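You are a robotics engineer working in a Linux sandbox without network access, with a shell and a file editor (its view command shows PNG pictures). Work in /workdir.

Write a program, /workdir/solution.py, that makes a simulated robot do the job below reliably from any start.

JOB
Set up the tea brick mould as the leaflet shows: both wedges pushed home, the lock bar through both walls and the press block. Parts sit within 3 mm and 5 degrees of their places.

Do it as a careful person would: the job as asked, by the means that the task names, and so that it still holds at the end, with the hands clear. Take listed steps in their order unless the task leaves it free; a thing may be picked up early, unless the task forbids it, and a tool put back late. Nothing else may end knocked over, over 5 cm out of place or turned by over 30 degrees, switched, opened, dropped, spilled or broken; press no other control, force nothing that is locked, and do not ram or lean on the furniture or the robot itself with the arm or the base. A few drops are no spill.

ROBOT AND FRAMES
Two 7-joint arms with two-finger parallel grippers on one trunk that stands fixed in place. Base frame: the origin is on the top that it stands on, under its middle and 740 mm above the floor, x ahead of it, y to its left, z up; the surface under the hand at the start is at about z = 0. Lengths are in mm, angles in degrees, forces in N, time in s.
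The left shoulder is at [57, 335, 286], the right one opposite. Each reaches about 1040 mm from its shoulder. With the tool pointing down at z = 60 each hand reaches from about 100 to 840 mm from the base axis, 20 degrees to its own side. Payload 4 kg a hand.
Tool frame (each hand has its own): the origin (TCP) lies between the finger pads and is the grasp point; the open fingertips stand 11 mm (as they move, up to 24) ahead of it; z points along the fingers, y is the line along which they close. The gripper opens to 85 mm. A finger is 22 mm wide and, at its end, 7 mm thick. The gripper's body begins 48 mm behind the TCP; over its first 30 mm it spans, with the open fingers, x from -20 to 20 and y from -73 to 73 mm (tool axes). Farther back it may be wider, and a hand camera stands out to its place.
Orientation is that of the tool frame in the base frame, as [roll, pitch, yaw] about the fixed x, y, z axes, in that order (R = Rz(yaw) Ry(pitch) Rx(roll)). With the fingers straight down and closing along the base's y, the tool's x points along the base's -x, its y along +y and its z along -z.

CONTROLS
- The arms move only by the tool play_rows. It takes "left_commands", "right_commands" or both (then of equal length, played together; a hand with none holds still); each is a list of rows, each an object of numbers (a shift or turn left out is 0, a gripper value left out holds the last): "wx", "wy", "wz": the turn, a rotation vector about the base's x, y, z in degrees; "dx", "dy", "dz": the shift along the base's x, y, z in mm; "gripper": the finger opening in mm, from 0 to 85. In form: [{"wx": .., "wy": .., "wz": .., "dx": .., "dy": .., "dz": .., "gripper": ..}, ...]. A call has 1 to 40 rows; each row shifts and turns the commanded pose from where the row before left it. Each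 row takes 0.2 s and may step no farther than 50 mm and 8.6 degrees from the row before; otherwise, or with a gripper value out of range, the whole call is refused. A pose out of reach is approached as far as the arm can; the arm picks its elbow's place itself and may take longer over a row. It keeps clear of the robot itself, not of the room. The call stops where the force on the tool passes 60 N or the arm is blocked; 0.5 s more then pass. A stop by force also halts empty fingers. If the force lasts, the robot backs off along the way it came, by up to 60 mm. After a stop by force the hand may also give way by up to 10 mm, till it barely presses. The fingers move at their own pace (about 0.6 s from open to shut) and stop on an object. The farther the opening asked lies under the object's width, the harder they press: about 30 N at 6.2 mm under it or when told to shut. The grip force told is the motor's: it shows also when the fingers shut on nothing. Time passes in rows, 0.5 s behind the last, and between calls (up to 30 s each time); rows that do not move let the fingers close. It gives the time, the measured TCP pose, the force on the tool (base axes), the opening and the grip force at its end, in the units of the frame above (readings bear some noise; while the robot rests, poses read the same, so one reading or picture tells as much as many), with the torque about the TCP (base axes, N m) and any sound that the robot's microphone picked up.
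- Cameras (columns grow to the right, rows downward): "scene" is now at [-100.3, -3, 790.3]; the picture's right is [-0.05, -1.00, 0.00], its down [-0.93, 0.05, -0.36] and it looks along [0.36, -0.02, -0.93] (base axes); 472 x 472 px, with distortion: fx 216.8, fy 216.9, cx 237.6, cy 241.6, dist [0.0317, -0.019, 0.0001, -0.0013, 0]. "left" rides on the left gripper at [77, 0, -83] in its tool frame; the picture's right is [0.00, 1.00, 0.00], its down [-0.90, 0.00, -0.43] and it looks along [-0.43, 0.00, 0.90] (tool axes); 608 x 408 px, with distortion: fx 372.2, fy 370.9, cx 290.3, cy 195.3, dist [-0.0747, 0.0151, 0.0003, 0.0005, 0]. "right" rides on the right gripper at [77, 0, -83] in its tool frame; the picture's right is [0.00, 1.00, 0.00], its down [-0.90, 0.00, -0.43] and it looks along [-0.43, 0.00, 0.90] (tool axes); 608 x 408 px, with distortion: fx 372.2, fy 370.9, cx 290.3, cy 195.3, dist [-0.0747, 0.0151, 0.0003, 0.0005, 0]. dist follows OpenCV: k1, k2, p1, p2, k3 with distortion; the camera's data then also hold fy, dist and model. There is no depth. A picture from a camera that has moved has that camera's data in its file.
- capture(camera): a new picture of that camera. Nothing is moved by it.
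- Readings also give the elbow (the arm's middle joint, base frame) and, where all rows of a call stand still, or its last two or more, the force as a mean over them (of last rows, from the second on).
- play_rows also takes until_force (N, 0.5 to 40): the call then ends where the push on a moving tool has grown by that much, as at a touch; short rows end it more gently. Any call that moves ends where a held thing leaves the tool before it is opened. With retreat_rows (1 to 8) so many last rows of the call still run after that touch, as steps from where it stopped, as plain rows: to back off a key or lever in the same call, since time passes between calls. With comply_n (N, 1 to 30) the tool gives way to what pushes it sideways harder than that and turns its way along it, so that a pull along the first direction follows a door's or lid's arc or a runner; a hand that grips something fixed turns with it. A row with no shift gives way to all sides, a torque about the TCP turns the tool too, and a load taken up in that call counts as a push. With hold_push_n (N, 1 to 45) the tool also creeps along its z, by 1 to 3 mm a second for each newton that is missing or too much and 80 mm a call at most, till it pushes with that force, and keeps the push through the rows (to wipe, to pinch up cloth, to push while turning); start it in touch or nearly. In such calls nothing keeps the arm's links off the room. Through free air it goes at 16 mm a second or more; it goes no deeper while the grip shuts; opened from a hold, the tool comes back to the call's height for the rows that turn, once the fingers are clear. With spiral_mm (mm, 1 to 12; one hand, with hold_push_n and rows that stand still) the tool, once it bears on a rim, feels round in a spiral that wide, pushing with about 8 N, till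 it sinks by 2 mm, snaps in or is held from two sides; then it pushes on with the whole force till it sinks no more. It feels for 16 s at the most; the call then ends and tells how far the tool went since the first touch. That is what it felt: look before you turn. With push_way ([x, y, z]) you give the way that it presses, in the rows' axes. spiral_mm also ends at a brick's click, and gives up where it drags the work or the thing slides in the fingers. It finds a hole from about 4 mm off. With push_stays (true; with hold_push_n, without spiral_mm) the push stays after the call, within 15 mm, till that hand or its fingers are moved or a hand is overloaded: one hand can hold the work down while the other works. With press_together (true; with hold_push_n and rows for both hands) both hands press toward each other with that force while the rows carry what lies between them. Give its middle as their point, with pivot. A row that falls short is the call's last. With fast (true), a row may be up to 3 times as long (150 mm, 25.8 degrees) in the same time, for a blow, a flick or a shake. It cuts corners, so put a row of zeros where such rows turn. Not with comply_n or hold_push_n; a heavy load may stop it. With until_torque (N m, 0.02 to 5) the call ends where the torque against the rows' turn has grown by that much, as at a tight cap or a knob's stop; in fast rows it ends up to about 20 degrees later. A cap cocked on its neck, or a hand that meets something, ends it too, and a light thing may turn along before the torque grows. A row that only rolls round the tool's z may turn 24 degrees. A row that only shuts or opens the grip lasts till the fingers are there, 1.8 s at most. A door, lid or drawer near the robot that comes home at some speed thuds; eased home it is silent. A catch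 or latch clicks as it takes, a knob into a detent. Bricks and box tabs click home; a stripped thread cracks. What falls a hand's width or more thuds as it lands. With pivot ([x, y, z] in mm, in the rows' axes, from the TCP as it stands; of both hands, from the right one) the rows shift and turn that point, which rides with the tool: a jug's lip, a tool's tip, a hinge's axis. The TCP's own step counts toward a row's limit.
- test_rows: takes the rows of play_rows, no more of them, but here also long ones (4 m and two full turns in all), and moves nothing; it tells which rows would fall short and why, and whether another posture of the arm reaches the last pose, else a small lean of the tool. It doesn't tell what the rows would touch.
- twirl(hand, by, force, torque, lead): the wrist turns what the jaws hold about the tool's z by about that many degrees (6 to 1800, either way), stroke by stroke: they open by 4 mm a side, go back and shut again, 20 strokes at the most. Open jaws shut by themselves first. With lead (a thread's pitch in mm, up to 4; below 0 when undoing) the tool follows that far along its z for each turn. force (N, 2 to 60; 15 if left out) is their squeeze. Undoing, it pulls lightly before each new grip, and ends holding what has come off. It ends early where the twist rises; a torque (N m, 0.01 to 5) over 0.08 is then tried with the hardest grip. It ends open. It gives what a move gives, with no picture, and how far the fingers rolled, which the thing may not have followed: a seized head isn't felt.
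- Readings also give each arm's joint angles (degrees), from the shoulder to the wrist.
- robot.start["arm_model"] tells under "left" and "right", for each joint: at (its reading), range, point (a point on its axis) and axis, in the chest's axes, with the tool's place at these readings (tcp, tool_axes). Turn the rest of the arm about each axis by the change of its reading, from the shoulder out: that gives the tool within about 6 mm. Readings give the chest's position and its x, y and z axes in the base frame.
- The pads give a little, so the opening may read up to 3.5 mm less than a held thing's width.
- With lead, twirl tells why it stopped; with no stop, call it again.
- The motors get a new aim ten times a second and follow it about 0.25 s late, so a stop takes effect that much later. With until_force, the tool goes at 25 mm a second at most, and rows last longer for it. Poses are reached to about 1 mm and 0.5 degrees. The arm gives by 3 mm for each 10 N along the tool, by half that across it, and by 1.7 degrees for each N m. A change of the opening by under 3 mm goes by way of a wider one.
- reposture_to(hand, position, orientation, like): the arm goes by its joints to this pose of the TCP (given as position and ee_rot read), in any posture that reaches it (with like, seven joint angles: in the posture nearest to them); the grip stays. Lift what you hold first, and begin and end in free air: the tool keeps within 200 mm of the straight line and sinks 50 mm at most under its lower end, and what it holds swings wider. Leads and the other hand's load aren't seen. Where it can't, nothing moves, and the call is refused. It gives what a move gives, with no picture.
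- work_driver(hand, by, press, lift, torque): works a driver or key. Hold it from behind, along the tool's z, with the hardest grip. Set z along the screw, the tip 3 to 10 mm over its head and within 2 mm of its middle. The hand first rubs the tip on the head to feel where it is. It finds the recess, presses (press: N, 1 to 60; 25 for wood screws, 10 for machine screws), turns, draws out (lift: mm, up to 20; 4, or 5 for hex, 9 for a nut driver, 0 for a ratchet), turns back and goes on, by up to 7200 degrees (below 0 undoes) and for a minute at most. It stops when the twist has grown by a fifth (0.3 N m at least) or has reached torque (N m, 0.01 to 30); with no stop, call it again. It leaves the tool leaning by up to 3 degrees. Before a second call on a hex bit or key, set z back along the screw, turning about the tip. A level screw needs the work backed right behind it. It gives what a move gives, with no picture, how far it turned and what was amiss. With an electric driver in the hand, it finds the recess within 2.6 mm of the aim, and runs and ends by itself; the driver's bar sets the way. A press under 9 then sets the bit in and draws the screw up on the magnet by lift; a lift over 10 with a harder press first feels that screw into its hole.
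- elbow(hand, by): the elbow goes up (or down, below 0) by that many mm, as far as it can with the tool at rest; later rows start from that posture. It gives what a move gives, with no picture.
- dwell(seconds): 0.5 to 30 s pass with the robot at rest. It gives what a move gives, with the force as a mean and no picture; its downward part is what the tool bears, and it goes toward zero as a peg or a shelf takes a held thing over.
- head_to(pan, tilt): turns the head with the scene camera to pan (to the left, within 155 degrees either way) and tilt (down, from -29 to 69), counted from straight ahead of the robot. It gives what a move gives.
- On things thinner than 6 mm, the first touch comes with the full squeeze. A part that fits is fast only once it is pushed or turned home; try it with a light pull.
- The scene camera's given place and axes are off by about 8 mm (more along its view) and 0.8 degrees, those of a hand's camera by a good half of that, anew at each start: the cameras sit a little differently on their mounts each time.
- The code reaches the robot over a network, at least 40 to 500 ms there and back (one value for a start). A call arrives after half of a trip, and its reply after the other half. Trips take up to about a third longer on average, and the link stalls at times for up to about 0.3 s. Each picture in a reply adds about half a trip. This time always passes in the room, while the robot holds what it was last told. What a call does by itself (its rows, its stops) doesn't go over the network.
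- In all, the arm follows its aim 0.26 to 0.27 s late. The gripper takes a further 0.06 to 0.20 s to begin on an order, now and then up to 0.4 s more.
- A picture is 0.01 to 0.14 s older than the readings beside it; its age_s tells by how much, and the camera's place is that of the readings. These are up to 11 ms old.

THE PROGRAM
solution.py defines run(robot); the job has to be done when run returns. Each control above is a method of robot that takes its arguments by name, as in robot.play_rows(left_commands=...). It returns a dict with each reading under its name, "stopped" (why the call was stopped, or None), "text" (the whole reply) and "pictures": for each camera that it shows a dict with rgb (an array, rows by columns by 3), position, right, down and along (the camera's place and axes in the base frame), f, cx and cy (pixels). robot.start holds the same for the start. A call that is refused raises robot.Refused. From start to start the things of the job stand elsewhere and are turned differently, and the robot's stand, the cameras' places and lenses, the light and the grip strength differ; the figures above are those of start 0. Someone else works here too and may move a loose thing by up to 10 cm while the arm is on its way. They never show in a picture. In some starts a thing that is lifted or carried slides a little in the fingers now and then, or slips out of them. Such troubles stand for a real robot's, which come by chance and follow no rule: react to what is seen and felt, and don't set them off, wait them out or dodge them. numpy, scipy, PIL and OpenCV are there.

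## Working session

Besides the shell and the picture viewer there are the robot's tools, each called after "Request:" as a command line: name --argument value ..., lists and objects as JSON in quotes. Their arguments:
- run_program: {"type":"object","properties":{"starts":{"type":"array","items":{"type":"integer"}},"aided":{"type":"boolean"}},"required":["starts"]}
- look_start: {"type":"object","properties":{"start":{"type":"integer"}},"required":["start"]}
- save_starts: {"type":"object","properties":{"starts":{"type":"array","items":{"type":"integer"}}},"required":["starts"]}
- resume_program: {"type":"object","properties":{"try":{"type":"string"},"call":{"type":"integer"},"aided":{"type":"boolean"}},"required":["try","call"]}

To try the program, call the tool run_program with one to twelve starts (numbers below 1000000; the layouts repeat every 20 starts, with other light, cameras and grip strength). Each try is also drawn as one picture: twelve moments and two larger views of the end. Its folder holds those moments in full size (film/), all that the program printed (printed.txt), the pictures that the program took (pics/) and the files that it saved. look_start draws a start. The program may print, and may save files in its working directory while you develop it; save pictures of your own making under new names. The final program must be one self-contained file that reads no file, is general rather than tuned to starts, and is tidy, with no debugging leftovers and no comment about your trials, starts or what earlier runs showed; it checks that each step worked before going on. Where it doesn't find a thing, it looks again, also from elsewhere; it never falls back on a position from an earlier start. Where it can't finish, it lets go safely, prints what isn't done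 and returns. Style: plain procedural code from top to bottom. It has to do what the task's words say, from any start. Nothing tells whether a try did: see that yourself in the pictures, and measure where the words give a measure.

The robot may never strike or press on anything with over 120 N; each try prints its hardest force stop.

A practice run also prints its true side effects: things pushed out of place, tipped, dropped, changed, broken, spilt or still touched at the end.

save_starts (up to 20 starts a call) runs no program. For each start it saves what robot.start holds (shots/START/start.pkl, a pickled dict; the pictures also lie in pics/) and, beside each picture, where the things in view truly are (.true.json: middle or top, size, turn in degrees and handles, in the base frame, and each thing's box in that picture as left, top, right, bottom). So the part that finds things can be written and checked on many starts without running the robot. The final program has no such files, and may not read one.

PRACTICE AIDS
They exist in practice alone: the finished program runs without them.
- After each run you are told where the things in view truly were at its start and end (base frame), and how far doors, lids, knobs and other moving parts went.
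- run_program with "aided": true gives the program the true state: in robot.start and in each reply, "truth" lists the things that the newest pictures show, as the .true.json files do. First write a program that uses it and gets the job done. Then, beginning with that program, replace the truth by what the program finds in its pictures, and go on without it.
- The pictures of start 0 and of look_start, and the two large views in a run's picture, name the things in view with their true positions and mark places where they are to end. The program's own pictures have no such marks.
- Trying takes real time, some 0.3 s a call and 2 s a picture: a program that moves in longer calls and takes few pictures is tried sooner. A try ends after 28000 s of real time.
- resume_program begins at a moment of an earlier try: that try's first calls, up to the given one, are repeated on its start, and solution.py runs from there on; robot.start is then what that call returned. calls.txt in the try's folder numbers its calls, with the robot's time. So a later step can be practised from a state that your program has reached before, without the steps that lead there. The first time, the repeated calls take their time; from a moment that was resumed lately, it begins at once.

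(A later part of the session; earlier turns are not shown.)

```bash
cd /workdir && wc -l src/*.py && cat src/a_shapes.py src/d_arm.py
```

```text
  235 src/a_shapes.py
  180 src/b_fit.py
  259 src/c_find.py
  253 src/d_arm.py
  181 src/e_survey.py
  225 src/f_plan.py
  369 src/g_steps.py
 1702 total
"""Set up the tea brick mould: plate, long walls, short walls, wedges, press block, lock bar.

Poses are 4x4 matrices, lengths are in mm and angles in degrees. Each thing is a dict with its
kind and its pose; a part's own frame has x along its length and the origin under its middle.
"""
import itertools

import cv2
import numpy as np
from numpy.linalg import inv, norm
from scipy import ndimage
from scipy.spatial import ConvexHull, KDTree
from scipy.spatial.transform import Rotation

HANDS = ('left', 'right')
TABLE = -0.2
SHAPES = {}
STATE = {}


class Setback(Exception):
    """A step did not work out, and may be tried again."""


# ---------------------------------------------------------------- poses

def frame(x=0, y=0, z=0, yaw=0, pitch=0, roll=0):
    pose = np.eye(4)
    pose[:3, :3] = Rotation.from_euler('xyz', [roll, pitch, yaw], degrees=True).as_matrix()
    pose[:3, 3] = x, y, z
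    return pose


def moved(pose, shift, turn=(0, 0, 0)):
    """The pose shifted, and turned about its own origin, along the base's axes."""
    out = pose.copy()
    out[:3, :3] = Rotation.from_rotvec(turn, degrees=True).as_matrix() @ pose[:3, :3]
    out[:3, 3] += shift
    return out


def raised(pose, height):
    out = pose.copy()
    out[..., 2, 3] += height
    return out


def backed(pose, distance):
    """The tool pose drawn back along the fingers."""
    return pose @ frame(z=-distance)


def difference(start, end):
    """The shift and the turn (a rotation vector) that take one pose to another."""
    turn = Rotation.from_matrix(end[:3, :3] @ start[:3, :3].T).as_rotvec(degrees=True)
    return end[:3, 3] - start[:3, 3], turn


def apply(pose, points):
    return points @ pose[:3, :3].T + pose[:3, 3]


def unit(vectors):
    return vectors / np.maximum(norm(vectors, axis=-1, keepdims=True), 1e-9)


def wrap(angle):
    return (angle + 180) % 360 - 180


# ---------------------------------------------------------------- shapes

def box(x0, x1, y0, y1, z0, z1):
    return np.array(list(itertools.product((x0, x1), (y0, y1), (z0, z1))), float)


def mirrored(axis, solids):
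    return solids + [solid * np.where(np.arange(3) == axis, -1, 1) for solid in solids]


def part_solids():
    """Each kind of part as a list of convex solids with eight corners."""
    lug = box(-20.9, 20.9, 57, 68, 17.6, 37.8)
    lug[[0, 4], 1] = 54.7
    bed_ends = mirrored(0, [box(65.8, 85.1, 26.4, 42.6, 9.5, 17.6), box(20.9, 27.3, 43.2, 68, 17.6, 37.8)])
    bed_side = [box(-85.1, 85.1, 21, 26.4, 9.5, 17.6), box(-85.1, 85.1, 42.6, 70.1, 9.5, 17.6), lug]
    wedge = box(-19.9, 19.9, -8.05, 8.05, 0, 37.8)
    wedge[[2, 6], 1] = 3.05
    bar_tip = box(59.2, 65, -4.95, 4.95, 0, 9.9)
    bar_tip[4:] = box(65, 65, -2.85, 2.85, 2.1, 7.8)[4:]
    return {
        'bed': [box(-85.1, 85.1, -70.1, 70.1, 0, 9.5), box(-36, 36, -21, 21, 9.5, 14.6)]
        + mirrored(0, [box(36, 85.1, -21, 21, 9.5, 17.6)]) + mirrored(1, bed_side + bed_ends),
        'plate': [box(-41.3, 41.3, -26.2, 26.2, 2.6, 10.65), box(-35.3, 35.3, -20.3, 20.3, 0, 2.6)],
        'long wall': [box(-6, 6, -7.4, 7.4, 0, 51.4), box(-6, 6, -7.4, 7.4, 62.9, 71.8)] + mirrored(0, [
            box(6, 41.55, -7.4, 7.4, 0, 71.8), box(41.55, 54.85, -7.4, 7.4, 0, 8.6),
            box(41.55, 54.85, -2.5, 7.4, 8.6, 71.8), box(54.85, 64.9, -7.4, 7.4, 0, 71.8)]),
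        'short wall': [box(-31.3, 31.3, -5.95, 5.95, 0, 35.8)],
        'wedge': [wedge],
        'press block': [box(-41.1, 41.1, -26.2, 26.2, 0, 13.5), box(-6, 6, -6.85, 6.85, 13.5, 21),
                        box(-6, 6, -6.85, 6.85, 33.2, 61.8)] + mirrored(0, [box(6, 53.9, -6.85, 6.85, 13.5, 61.8)]),
        'lock bar': [box(-59.2, 59.2, -4.95, 4.95, 0, 9.9)] + mirrored(0, [bar_tip])}


def face_planes(solids):
    """Outward normal and offset of the six faces of each solid."""
    corners = np.array(solids)[:, [(0, 1, 3, 2), (4, 6, 7, 5), (0, 4, 5, 1), (2, 3, 7, 6), (0, 2, 6, 4), (1, 5, 7, 3)]]
    middles = corners.mean(2)
    normals = unit(np.cross(corners[:, :, 2] - corners[:, :, 0], corners[:, :, 3] - corners[:, :, 1]))
    normals *= np.sign((normals * (middles - middles.mean(1, keepdims=True))).sum(2))[..., None]
    return normals, (normals * middles).sum(2)


def edge_samples(solids, spacing):
    """Points along the real edges of a shape: position, direction and the way out into the air."""
    normals, offsets = face_planes(solids)
    angles = (np.arange(16) + 0.5) * np.pi / 8
    samples = {}
    for solid, a, bit in itertools.product(solids, range(8), (1, 2, 4)):
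        if a & bit:
            continue
        span = solid[a | bit] - solid[a]
        way = unit(span)
        side = unit(np.cross(way, np.eye(3)[np.argmin(abs(way))]))
        ring = np.outer(np.cos(angles), side) + np.outer(np.sin(angles), np.cross(way, side))
        count = max(1, round(norm(span) / spacing))
        for point in solid[a] + np.outer((np.arange(count) + 0.5) / count, span):
            inside = ((normals @ (point + 0.2 * ring).T) <= offsets[..., None]).all(1).any(0)
            if inside.sum() % 8:
                samples[tuple(np.round(point))] = point, way, unit(ring[~inside].sum(0))
    return np.array(list(samples.values())).transpose(1, 0, 2)


def surface_points(solids, spacing):
    points = []
    for solid in solids:
        steps = [np.linspace(0, 1, int(norm(solid[bit] - solid[0]) / spacing) + 2) for bit in (4, 2, 1)]
        grid = np.stack(np.meshgrid(*steps), -1).reshape(-1, 1, 3)
        grid = grid[((grid == 0) | (grid == 1)).any((1, 2))]
        points.append(np.where(box(0, 1, 0, 1, 0, 1), grid, 1 - grid).prod(2) @ solid)
    return np.vstack(points)


def resting_poses(corners, weight_centre):
    """The ways in which a shape can rest on the table, upright first."""
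    rests = []
    for plane in sorted(ConvexHull(corners).equations, key=lambda plane: plane[2]):
        if all(plane[:3] @ rest[2, :3] > -0.99 for rest in rests):
            rest = np.eye(4)
            rest[:3, :3] = Rotation.align_vectors([[0, 0, -1]], [plane[:3]])[0].as_matrix()
            rest[:3, 3] = *-(rest[:2, :3] @ weight_centre), TABLE - plane[3]
            lying = apply(rest, corners)
            footprint = cv2.convexHull(lying[lying[:, 2] < TABLE + 0.1, :2].astype(np.float32))
            if cv2.pointPolygonTest(footprint, (0, 0), True) > 2:
                rests.append(rest)
    return rests


def build_shapes():
    for kind, solids in part_solids().items():
        corners = np.vstack(solids)
        volumes = [np.ptp(solid, axis=0).prod() for solid in solids]
        centre = np.average([solid.mean(0) for solid in solids], axis=0, weights=volumes)
        rests = resting_poses(corners, centre)
        if kind == 'short wall':
            rests = [rest for rest in rests if rest[2, :3].sum() > 0]
        SHAPES[kind] = dict(corners=corners, centre=centre, radius=norm(corners - centre, axis=1).max(),
                            planes=face_planes(solids), surface=surface_points(solids, 6),
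                            edges=edge_samples(solids, 3 if kind == 'bed' else 2),
                            rests=rests[:1] if kind in ('bed', 'lock bar') else rests)


def centre_of(thing):
    return apply(thing['pose'], SHAPES[thing['kind']]['centre'])


def middle_of(thing):
    corners = SHAPES[thing['kind']]['corners']
    return apply(thing['pose'], (corners.min(0) + corners.max(0)) / 2)


def put(thing, pose):
    """Give a thing a new pose; the parts that sit in it go along."""
    for part in thing.get('parts', ()):
        part['pose'] = pose @ inv(thing['pose']) @ part['pose']
    thing['pose'] = pose


def is_loose(thing):
    return thing['kind'] != 'bed' and 'seat' not in thing


def without(things, *some):
    return [thing for thing in things if not any(thing is other for other in some)]


def inside(kind, points, depth=0):
    """Which points, given in a part's own frame, lie at least that deep in it."""
    normals, offsets = SHAPES[kind]['planes']
    return (normals @ points.T < offsets[..., None] - depth).all(1).any(0)


def overlaps(thing, other):
    """Whether one thing reaches well into the other."""
    points = apply(inv(other['pose']) @ thing['pose'], SHAPES[thing['kind']]['surface'])
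    return inside(other['kind'], points, 2).any() or norm(centre_of(thing) - centre_of(other)) < 12


def finger_reach(opening):
    """How far the fingertips stand ahead of the TCP."""
    return np.sqrt(57.15 ** 2 - (opening / 2 - 5.3) ** 2) - 32.4


def pad_points(opening):
    """A point for each square millimetre of the finger pads, midway between them, in the tool frame."""
    return np.stack(np.meshgrid(np.arange(-10.5, 11), [0], finger_reach(opening) - np.arange(0.5, 30)), -1).reshape(-1, 3)


def hand_boxes(opening):
    """The hand as boxes in the tool frame (x, y and z ranges); each stands for itself and its mirror image in y."""
    half, tip = opening / 2, finger_reach(opening)
    knuckle = np.interp(opening, (0, 26, 85), (57, 61.5, 64.5)), np.interp(opening, (0, 85), (-62, -85))
    link = np.linspace((half + 26, tip - 49), knuckle, 4)
    return np.array([(-11, 11, half, half + 7, tip - 38, tip),
                     (-8, 8, half, half + 13.5, tip - 38, tip - 5),
                     (-14, 14, half, half + 32.5, tip - 57, tip - 38),
                     (-19.5, 19.5, min(half, 10), half + 14, -90, tip - 55),
                     *[(-14, 14, 30, y + 6.5, -95, z + 7) for y, z in link[1:]],
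                     (-20, 20, 0, 42, -95, -48),
                     (-38, 38, 0, 40, -200, -93),
                     (-46, 46, 0, 46, -350, -200),
                     (62, 100, 0, 16, -115, -80),
                     (35, 90, 0, 50, -165, -115)])


# ---------------------------------------------------------------- reach and clearance

SHOULDERS = {'left': np.array([60, 330, 285.8]), 'right': np.array([60, -330, 285.8])}
SIDE = {'left': 1, 'right': -1}
UPPER_ARM, FOREARM, WRIST_TO_TCP = 420.8, 314.4, 309.4
DOWN = frame(roll=180)
HAND_MARGINS = np.array([0, 0, 0, 1, 1, 1, 1, 2, 3, 5, 3, 3])
TRAVEL_FLOOR = 56


def joints_for(hand, pose):
    """The joint angles that reach a pose (or each of many) with the elbow up; a stretched or folded arm if out of reach."""
    x, y, z = (pose[..., :3, 3] - WRIST_TO_TCP * pose[..., :3, 2] - SHOULDERS[hand]).T
    span = np.clip(np.sqrt(x * x + y * y + z * z), 110, UPPER_ARM + FOREARM - 0.01)
    bend = np.arccos((span ** 2 - UPPER_ARM ** 2 - FOREARM ** 2) / (2 * UPPER_ARM * FOREARM))
    swing = np.arctan2(y, x)
    lean = np.arctan2(np.hypot(x, y), z) - np.arctan2(FOREARM * np.sin(bend), UPPER_ARM + FOREARM * np.cos(bend))
    forearm = Rotation.from_euler('yz', np.transpose([lean + bend, swing]))
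    (xx, yx, _), (xy, yy, _), (xz, yz, zz) = (forearm.inv().as_matrix() @ pose[..., :3, :3] * [-1, -1, 1]).T
    sign = np.where(xz >= 0, 1, -1)
    roll = np.arctan2(sign * yz, sign * xz)
    tilt = sign * np.arccos(np.clip(zz, -1, 1))
    twist = np.arctan2(yx - xy, xx + yy) - roll
    side = SIDE[hand]
    return wrap(np.degrees([-side * swing, lean, 0 * lean, bend, side * roll, tilt, side * twist]))


def pose_for(hand, joints):
    swing, lean, _, bend, roll, tilt, twist = joints
    side = SIDE[hand]
    return (frame(*SHOULDERS[hand], -side * swing, lean) @ frame(z=UPPER_ARM, pitch=bend)
            @ frame(z=FOREARM, yaw=side * roll, pitch=tilt) @ frame(z=WRIST_TO_TCP, yaw=side * twist + 180))


def posture_at(hand, pose):
    """The joint angles after a straight move to a pose; the wrist stays the way round that it is now."""
    joints = joints_for(hand, pose)
    other_way = wrap(joints * (1, 1, 1, 1, 1, -1, 1) + (0, 0, 0, 0, 180, 0, 180))
    return min(joints, other_way, key=lambda angles: norm(angles - reading(hand, 'joint angles')))


def leeway(hand, pose):
    """Degrees left to the nearest joint limit, or mm from the gripper to a shoulder; below zero where the arm should not go."""
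    swing, _, _, bend, roll, tilt, twist = joints_for(hand, pose)
    x, y, z = (pose[..., :3, 3] - 70 * pose[..., :3, 2]).T
    to_shoulder = norm([x - 60, abs(y) - 330, np.maximum(z - 320, 0)], axis=0) - 128
    return np.min([bend - 14, 2 * (142.5 - bend), 112 - abs(tilt), 168 - abs(twist),
                   168 - abs(wrap(roll + twist)), 102 - swing, 150 + swing, to_shoulder], axis=0)


def column(foot, head, radius):
    ring = radius * np.array([(np.cos(angle), np.sin(angle), 0) for angle in np.arange(16) * np.pi / 8])
    return (np.linspace(foot, head, int(norm(np.subtract(head, foot)) / 15) + 2)[:, None] + ring).reshape(-1, 3)


def obstacles(hand, spared=None):
    """Surface points of all that the hand must keep clear of, each with the margin that it asks for."""
    side = -SIDE[hand]
    robot = np.vstack([column((0, 0, 0), (0, 0, 110), 50), column((0, 0, 110), (-130, 0, 790), 22),
                       column((60, 330, 0), (60, 330, 340), 46), column((60, -330, 0), (60, -330, 340), 46),
                       column((60, 330 * side, 286), (155, 510 * side, 650), 50)])
    groups = [(robot, 20), (STATE['leaflets'], 6)]
    for thing in without(STATE['things'], spared):
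        groups.append((apply(thing['pose'], SHAPES[thing['kind']]['surface']), 4 if is_loose(thing) else 1.2))
    return np.vstack([np.insert(points, 3, margin, axis=1) for points, margin in groups])


def box_clearance(boxes, extra, pose, around, floor):
    """The least room left between boxes at a pose and the obstacles or a floor, after their margins."""
    low, high = boxes[:, ::2], boxes[:, 1::2]
    local = apply(inv(pose), around[:, :3])
    local[:, 1] = abs(local[:, 1])
    near = ((local > low.min(0) - 50) & (local < high.max(0) + 50)).all(1)
    gaps = norm(np.maximum(np.maximum(low[:, None] - local[near], local[near] - high[:, None]), 0), axis=2)
    up = pose[2, :3] * (1, -np.sign(pose[2, 1]), 1)
    heights = pose[2, 3] + np.minimum(low * up, high * up).sum(1) - floor
    return min((gaps - around[near, 3] - extra[:, None]).min(initial=30), (heights - extra).min())


def clearance(pose, opening, around, floor=1.2):
    return box_clearance(hand_boxes(min(opening, 85)), HAND_MARGINS, pose, around, floor)


def load_clearance(kind, pose, around, floor):
    corners = SHAPES[kind]['corners']
    bounds = np.stack([corners.min(0), corners.max(0)], 1).reshape(1, 6)
    return box_clearance(bounds, np.zeros(1), pose, around, floor)


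# ---------------------------------------------------------------- moving

def command(control, **arguments):
    STATE['reply'] = getattr(STATE['robot'], control)(**arguments)
    return STATE['reply']


def reading(hand, name):
    return STATE['reply'][f'{hand}_{name}']


def tool_of(hand):
    roll, pitch, yaw = reading(hand, 'ee_rot')
    return frame(*reading(hand, 'position'), yaw, pitch, roll)


def look(hand):
    picture = STATE['robot'].capture(camera=hand)['pictures'][hand]
    return make_view(picture, hand, tool_of(hand), reading(hand, 'opening'))


def rows_between(start, end, pace):
    shift, turn = difference(start, end)
    count = int(max(norm(shift) / pace, norm(turn) / 7.5)) + 1
    return [dict(zip(('dx', 'dy', 'dz', 'wx', 'wy', 'wz'), map(float, np.r_[shift, turn] / count)))] * count


def follow_load(hand):
    """Carry the held part's pose along with the hand, and notice if the fingers have lost it."""
    load = STATE['load'].get(hand)
    if load:
        load['thing']['pose'] = tool_of(hand) @ load['in_hand']
        if reading(hand, 'opening') < load['width'] - 5:
            del STATE['load'][hand]
            STATE['dropped'].add(load['thing']['kind'])
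            raise Setback(f"the {load['thing']['kind']} slipped out of the fingers")


def play(hand, rows, **options):
    """Play any number of rows; tell why they were stopped, if they were."""
    stopped = None
    while rows and not stopped:
        stopped = command('play_rows', **{hand + '_commands': rows[:40]}, **options)['stopped']
        rows = rows[40:]
    follow_load(hand)
    return stopped


def pause(count, **row):
    return [dict(row, dx=0)] * count


def line_to(hand, pose, pace=20, **options):
    """Go straight to a pose. The arm scatters round its aim by half a millimetre, so a small miss counts only in part."""
    start = tool_of(hand)
    shift, turn = difference(STATE['aim'][hand], start)
    if norm(shift) < 2 and norm(turn) < 1:
        start = moved(STATE['aim'][hand], 0.4 * shift, 0.4 * turn)
    STATE['aim'][hand] = pose
    return play(hand, rows_between(start, pose, pace) + pause(2), **options)


def set_fingers(hand, opening):
    play(hand, pause(3, gripper=float(min(opening, 85))))


def route(hand, end, opening, load=None, start=None):
    """A free way to a pose: straight moves out, swings by the joints, straight moves in. None if there is none.

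    It is a list of poses, each with whether the joints swing to it. It begins where the hand is, unless a start is given.
    """
    start, first_posture = (tool_of(hand), posture_at) if start is None else (start, joints_for)
    around = obstacles(hand, load and load['thing'])

    def room(pose, floor):
        gap = clearance(pose, opening, around, floor)
        return min(gap, load_clearance(load['thing']['kind'], pose @ load['in_hand'], around, floor)) if load else gap

    def can_slide(here, there):
        """Never closer to anything than at the outset, or than the margins allow."""
        shift, least = there[:3, 3] - here[:3, 3], min(0, room(here, -50)) - 1
        steps = np.linspace(0, shift, int(norm(shift) / 25) + 2)
        return leeway(hand, there) > -2 and all(room(moved(here, step), -50) > least for step in steps)

    def can_swing(here, there, needed):
        steps = np.linspace(here, there, int(abs(here - there).max() / 3) + 2)
        return all(room(pose_for(hand, joints), TRAVEL_FLOOR) >= needed for joints in steps)

    def exits(pose, height):
        """Straight ways from a pose to about that height, where there is room to swing."""
        top = next((raised(pose, rise) for rise in np.arange(height - pose[2, 3], 0, -10)
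                    if leeway(hand, raised(pose, rise)) > 0), pose)
        ways = [[pose, top]]
        for shift in ((90, 0, 0), (70, -70 * np.sign(pose[1, 3]), 0), (-70, 0, 0), (150, 0, 0), (0, 70, 0), (0, -70, 0)):
            ways += [[pose, top, moved(top, shift)], [pose, moved(pose, shift), moved(top, shift)]][:1 + (pose[2, 3] > 110)]
        return [way for way in ways if room(way[-1], TRAVEL_FLOOR) >= 8 and all(map(can_slide, way, way[1:]))]

    lowest = 240 if max(start[2, 3], end[2, 3]) > 330 else 0
    heights = [height for height in (0, 120, 150, 180, 210, 240, 290, 340, 400) if height >= lowest]
    for height in heights:
        options = []
        for out, back in itertools.product(exits(start, height), exits(end, height)):
            middle = pose_for(hand, (first_posture(hand, out[-1]) + joints_for(hand, back[-1])) / 2)
            detours = [[]] + [[moved(middle, (shift, 0, max(0, height - middle[2, 3])))] for shift in (-80, 80, -180)]
            options += [(max(height, 100) + 25 * len(out + back + detour) - 3 * needed, needed, out, detour, back)
                        for detour, needed in itertools.product(detours, (20, 8))]
        for _, needed, out, detour, back in sorted(options, key=lambda option: option[0]):
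            swings = [*detour, back[-1]]
            postures = [first_posture(hand, out[-1]), *(joints_for(hand, pose) for pose in swings)]
            if all(leeway(hand, pose) > 0 for pose in detour) and all(map(can_swing, postures, postures[1:], [needed] * 2)):
                legs = (out[1:], False), (swings, True), (back[-2::-1], False)
                return [(pose, by_joints) for poses, by_joints in legs for pose in poses]
    return None


def is_at(hand, pose, within):
    return max(map(norm, difference(tool_of(hand), pose))) <= within


def swing_to(hand, joints, splits=2):
    """Go to a posture in free air by the joints; if that is refused, in shorter swings, and at last in straight moves."""
    pose = pose_for(hand, joints)
    angles = Rotation.from_matrix(pose[:3, :3]).as_euler('xyz', degrees=True)
    try:
        command('reposture_to', hand=hand, position=pose[:3, 3].tolist(), orientation=angles.tolist(), like=joints.tolist())
    except STATE['robot'].Refused:
        if splits:
            swing_to(hand, (posture_at(hand, tool_of(hand)) + joints) / 2, splits - 1)
            swing_to(hand, joints, splits - 1)
        else:
            line_to(hand, pose)
    follow_load(hand)
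    if STATE['reply']['stopped'] or not is_at(hand, pose, 8):
        raise Setback(f'the {hand} hand was held up on its way')


def travel(hand, end, opening=None):
    """Take the hand, with what it holds, to a pose in free air; the fingers change their opening once it has risen."""
    openings = reading(hand, 'opening'), opening or reading(hand, 'opening')
    stops = route(hand, end, max(openings), STATE['load'].get(hand))
    if stops is None:
        raise Setback(f'no free way for the {hand} hand')
    for stop, by_joints in stops:
        if not is_at(hand, stop, 3):
            if by_joints:
                swing_to(hand, joints_for(hand, stop))
            elif line_to(hand, stop):
                raise Setback(f'the {hand} hand was held up on its way')
        if opening and abs(opening - reading(hand, 'opening')) > 3:
            set_fingers(hand, opening)
    if not is_at(hand, end, 8):
        raise Setback(f'the {hand} hand did not arrive')


def parking_pose(hand):
    return frame(300, 760 * SIDE[hand], 380, 60 * SIDE[hand]) @ DOWN


def make_way_for(hand):
    other = HANDS[hand == 'left']
    if norm(difference(tool_of(other), parking_pose(other))[0]) > 30:
        travel(other, parking_pose(other))
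```

```bash
cd /workdir && cat src/f_plan.py
```

```text
# ---------------------------------------------------------------- choosing a grip

# Ways to hold each kind of part: the axis along which the fingers close, its width there, and spots for the fingertips.
HOLDS = {'plate': [(1, 52.4, [(x, 0, 7) for x in (0, -20, 20)]), (2, 10.6, [(x, 0, 5.3) for x in (-25, 0, 25)])],
         'long wall': [(1, 14.8, [(x, 0, 54) for x in (0, -24, 24)] + [(x, 0, 18) for x in (-24, 24)]),
                       (2, 71.8, [(x, 0, 35.9) for x in (-45, -24, 0, 24, 45)])],
         'short wall': [(1, 11.9, [(x, 0, 25) for x in (0, -8, 8)] + [(x, 0, 18) for x in (-21, 21)]),
                        (0, 62.6, [(0, 0, 22)]), (2, 35.8, [(x, 0, 17.9) for x in (-18, 0, 18)])],
         'wedge': [(0, 39.8, [(0, y, 30) for y in (4, 6, 8, 11, 14)] + [(0, -1, 24), (0, -2, 10)]), (1, 15.8, [(0, 0, 28)]),
                   (2, 37.8, [(0, -2.5, 18.9)])],
         'press block': [(1, 13.7, [(x, 0, 48) for x in (0, -20, 20)]), (1, 52.4, [(x, 0, 6.7) for x in (0, -25, 25)]),
                         (2, 61.8, [(x, 0, 30.9) for x in (-20, 20)])],
         'lock bar': [(axis, 9.9, [(x, 0, 5) for x in (-20, 20)]) for axis in (1, 2)]}
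# Where each kind of part sits on the bed, on one side or at one end; the other is half a turn away.
SEATS = {'plate': frame(z=15.4), 'long wall': frame(0, 34.5, 10.3), 'short wall': frame(48.2, 0, 18.2, 90),
         'wedge': frame(0, 50.4, 18.2), 'press block': frame(z=40.6), 'lock bar': frame(z=61.8, yaw=90)}
LEANS = sorted({*range(-70, 71, 10), -25, 25})
HOVER = 78
# How the open hand may come at a part: its roll about the fingertips, and by how much it is wider than the part.
ROOMY, TIGHT = [(0, 16)], [(0, 16), (5, 16), (-5, 16), (0, 9), (10, 16), (-10, 16)]
# Where the hand has no room to go lower, it lets a wedge go this far over its seat, with the thin end in the pocket.
WEDGE_SHORT = 14
# How far out of its seat the bar is when it comes down beside the mould, and when the hand takes its second grip.
BAR_START, BAR_REGRIP = 116, 38


def seats_for(kind):
    """The goals on the bed that a part of this kind may still go to. The bar may slide in from either side."""
    seats = [frame(yaw=turn) @ SEATS[kind] for turn in (0, 180)]
    if kind == 'short wall':
        seats += [seat @ frame(yaw=180) for seat in seats]
    taken = [part['seat'][:2, 3] for part in seated(kind)]
    sides = (1, -1) if kind == 'lock bar' else (0,)
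    shorts = (0, WEDGE_SHORT) if kind == 'wedge' else (0,)
    return [dict(seat=seat, pose=the_bed()['pose'] @ seat @ frame(y=short / 12), side=side, short=short, cost=short / 3)
            for seat, side, short in itertools.product(seats, sides, shorts)
            if all(norm(seat[:2, 3] - place) > 5 for place in taken)]


def free_places(thing):
    """Goals on bare spots of the mat where a part can be set down, to be gripped afresh."""
    spots = FLOOR_PLAN[::3, ::3][STATE['bare'][::3, ::3]][:, :2]
    around = obstacles('left', thing)
    room = KDTree(np.vstack([around[around[:, 2] < 140, :2], STATE['occupied']])).query(spots)[0]
    reach = norm(SHAPES[thing['kind']]['corners'][:, :2], axis=1).max()
    goals = []
    for ideal in ((380, 0), (400, 300), (400, -300)):
        costs = norm(spots - ideal, axis=1) / 100 + np.maximum(0, 110 - room) / 15 + 100 * (room < reach + 12)
        if costs.min() < 100:
            goals += [dict(pose=frame(*spots[costs.argmin()], 0, yaw) @ rest, cost=costs.min() / 3, dead_end=0)
                      for rest, yaw in itertools.product(SHAPES[thing['kind']]['rests'], range(0, 360, 30))]
    return goals


def turns_needed(kind, pose):
    """How many quarter turns in the hand it takes to stand a resting part upright."""
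    up = pose[2, :3]
    if up[2] > 0.9:
        return 0
    return 1 if abs(up[2]) < 0.5 and any(axis < 2 and abs(up[axis]) < 0.5 for axis, _, _ in HOLDS[kind]) else 2


def grips(kind, pose):
    """Tool poses, in the frame of a resting part, that come at it from above; the part's width there; their costs."""
    found = []
    for axis, width, spots in HOLDS[kind]:
        closing, downward = np.eye(3)[axis], -pose[2, :3]
        if abs(downward @ closing) > 0.5:
            continue
        downward = unit(downward - closing * (downward @ closing))
        for spot, sign, lean in itertools.product(spots, (1, -1), LEANS):
            grip = frame(*spot)
            grip[:3, :3] = np.transpose([np.cross(sign * closing, downward), sign * closing, downward])
            grip = grip @ frame(pitch=lean)
            lever = norm(np.cross(spot - SHAPES[kind]['centre'], downward))
            for depth in (10, 6, 3, 0, -3, -6)[:6 if turns_needed(kind, pose) else 4]:
                tool = backed(grip, finger_reach(width) - depth)
                area = inside(kind, apply(tool, pad_points(width))).sum()
                if area > 60:
                    found.append((tool, width, lever / 15 - depth / 8 + 100 / area))
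    return map(np.array, zip(*found))


def way_in(kind, goal, grip):
    """Poses that the tool goes through as it brings a part to a goal, from the outside in."""
    if goal.get('side'):
        poses = [goal['pose'] @ frame(goal['side'] * out) @ grip for out in (BAR_START, 2 * BAR_REGRIP, BAR_REGRIP)]
        return [raised(poses[0], 45), *poses]
    top = 80 if 'seat' not in goal else {'plate': 65, 'long wall': 80, 'press block': 55}.get(kind, 78)
    return [raised(goal['pose'] @ grip, rise) for rise in np.maximum((top, 25, 10, 0), goal.get('short', 0))]


def taking_pose(pose, plan):
    """Where the tool takes the part: at the grip, but rolled about the fingertips if there is little room."""
    reach = finger_reach(plan['width'])
    return pose @ plan['grip'] @ frame(z=reach, roll=plan['roll']) @ frame(z=-reach)


def failures(hand, tools):
    """How often the hand has had no success at about this tool pose, or at each of many."""
    return sum(norm((tools - failed) * (60, 60, 60, 1), axis=(-2, -1)) < 22 for failed in STATE['failed'][hand])


def can_take(thing, pose, plan, around):
    """Whether the open hand gets to that grip, and closes, without touching anything else."""
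    own = np.insert(apply(pose, SHAPES[thing['kind']]['surface']), 3, 0, axis=1)
    tool, width = taking_pose(pose, plan), plan['width']
    pads = [apply(inv(pose) @ tool, pad_points(width) + (0, side * (width / 2 - 4), 0)) for side in (1, -1)]
    return (clearance(tool, width, around) > 0 and clearance(pose @ plan['grip'], width + 4, own) > 0
            and all(clearance(backed(tool, distance), plan['opening'], around) > 0 for distance in (0.7, 25, 50, HOVER))
            and clearance(raised(tool, 45), width, around) > 0 and leeway(plan['hand'], tool) > 0
            and all(inside(thing['kind'], pad).sum() > 55 for pad in pads))


def plans(thing, pose, goals, approaches):
    """For each goal that a part at this pose can be brought to in one grip, the best plan; the best first."""
    kind = thing['kind']
    all_grips, widths, grip_costs = grips(kind, pose)
    options, most_lean = [], 55 if approaches is ROOMY else 72
    for hand in HANDS:
        tools = pose @ all_grips
        slack = np.min([leeway(hand, poses) for poses in (tools, backed(tools, HOVER), raised(tools, 45))], axis=0)
        misses = failures(hand, tools)
        for number, goal in enumerate(goals):
            way = way_in(kind, goal, all_grips)
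            least = np.min([slack, leeway(hand, way[0]), leeway(hand, way[-1])], axis=0)
            lean = np.degrees(np.arccos(np.clip(-np.maximum(tools[:, 2, 2], way[-1][:, 2, 2]), -1, 1)))
            costs = goal['cost'] + grip_costs + 2 * misses + lean / 10 + np.maximum(0, 20 - least) / 5
            possible = np.flatnonzero((least > 0) & (lean < most_lean) & (misses < 4))
            options += [(costs[index], hand, index, number) for index in possible]
    around = {hand: obstacles(hand, thing) for hand in HANDS}
    takes, reached = {}, set()
    for cost, hand, index, number in sorted(options):
        if (hand, index) not in takes:
            tries = [dict(thing=thing, hand=hand, grip=all_grips[index], width=widths[index], roll=roll,
                          opening=min(widths[index] + spare, 85)) for roll, spare in approaches]
            takes[hand, index] = next((plan for plan in tries if can_take(thing, pose, plan, around[hand])), None)
        plan, goal = takes[hand, index], goals[number]
        if plan and number not in reached and all(clearance(tool, plan['width'] + spare, around[hand]) > 0
                                                  for spare in (7, 0) for tool in way_in(kind, goal, plan['grip'])[::-1]):
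            reached.add(number)
            yield dict(plan, goal=goal, cost=cost)


def first_carry(thing, pose, carries, places, approaches):
    """The plan for the first of so many carries that take a part from this pose to a seat; None if there is none."""
    kind = thing['kind']
    if turns_needed(kind, pose) >= carries:
        return None
    if carries == 1:
        return next(plans(thing, pose, seats_for(kind), approaches), None)
    goals = [goal for goal in places if max(turns_needed(kind, goal['pose']), goal['dead_end']) < carries - 1]
    for plan in plans(thing, pose, goals, approaches):
        if first_carry(thing, plan['goal']['pose'], carries - 1, places, approaches):
            return plan
        plan['goal']['dead_end'] = carries - 1
    return None


def loose_parts(kind):
    """The parts of this kind that may be taken next, the nearest to the mould first; only that one if it lies on the mould."""
    def distance(thing):
        return norm((centre_of(thing) - centre_of(the_bed()))[:2])

    parts = sorted((thing for thing in STATE['things'] if thing['kind'] == kind and is_loose(thing)), key=distance)
    if not parts:
        raise Setback(f'no loose {kind} is to be seen')
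    return parts[:1] if distance(parts[0]) < 110 else parts


def next_carry(choices):
    """The best plan for any of these parts: straight to its seat if it can be, else by way of the table. None if there is none."""
    for carries, approaches in ((1, ROOMY), (1, TIGHT), (2, ROOMY), (3, ROOMY), (2, TIGHT), (3, TIGHT), (4, TIGHT)):
        found = [plan for thing in choices if (plan := first_carry(thing, thing['pose'], carries, free_places(thing), approaches))]
        if found:
            return min(found, key=lambda plan: plan['cost'])
    return None


def can_carry(plan):
    """Whether there are free ways for the hand to the part, and for the part, once lifted, to its goal."""
    hand, thing, grip = plan['hand'], plan['thing'], plan['grip']
    tool, end = taking_pose(thing['pose'], plan), way_in(thing['kind'], plan['goal'], grip)[0]
    return bool(route(hand, backed(tool, HOVER), plan['opening'], start=parking_pose(hand))
                and route(hand, end, plan['width'], dict(thing=thing, in_hand=inv(grip)), raised(tool, 45)))


def ways_out(thing):
    """Headings and shifts along which a part can slide; those that leave it most in the open come first."""
    own, others = apply(thing['pose'], SHAPES[thing['kind']]['surface']), without(STATE['things'], thing)
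    tree = KDTree(np.vstack([obstacles('left', thing)[:, :3], np.insert(STATE['occupied'], 2, 10, axis=1)]))
    options = []
    for angle in range(0, 360, 5):
        heading = frame(*centre_of(thing)[:2], 0, angle)
        for length in range(5, 105, 5):
            shift = length * heading[:3, 0]
            if any(overlaps(dict(thing, pose=moved(thing['pose'], shift)), other) for other in others):
                break
            if length % 20 == 0:
                options.append((length / 12 - np.minimum(tree.query(own + shift)[0], 50).mean(), heading, shift))
    return [option[1:] for option in sorted(options, key=lambda option: option[0])]


def pushes(thing):
    """Ways to move a part into the open with the shut fingertips, from behind it or else from on top of it.

    Each is the hand, the tool pose, the shift, and whether it is a drag from on top.
    """
    own = apply(thing['pose'], SHAPES[thing['kind']]['surface'])
    around = {hand: obstacles(hand, thing) for hand in HANDS}
    for heading, shift in ways_out(thing):
        local = apply(inv(heading), own)
        lane, top = local[abs(local[:, 1]) < 16], local[norm(local[:, :2], axis=1) < 18, 2].max()
        tips = [(frame(lane[:, 0].min() - 16, 0, height + 11 * np.sin(np.radians(lean)), pitch=-lean) @ frame(yaw=yaw), False)
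                for height in np.arange(lane[:, 2].min() + 2, lane[:, 2].max() - 3, 4) for lean in (20, 0, 40) for yaw in (0, 180)]
        tips += [(frame(0, aside, top + 2, yaw), True) for aside in (0, 5, -5) for yaw in (90, 270, 0, 180)]
        for (tip, drag), hand in itertools.product(tips, HANDS):
            tool = backed(heading @ tip @ DOWN, finger_reach(0))
            way = [backed(tool, distance) for distance in (0, 25, 50, HOVER)]
            way += [moved(tool, share * shift) for share in (0.25, 0.5, 0.75, 1)]
            if (not failures(hand, tool) and leeway(hand, np.array(way)).min() > 0
                    and all(clearance(pose, 0, around[hand]) > 0 for pose in way)):
                yield hand, tool, shift + 5 * heading[:3, 0], drag
```

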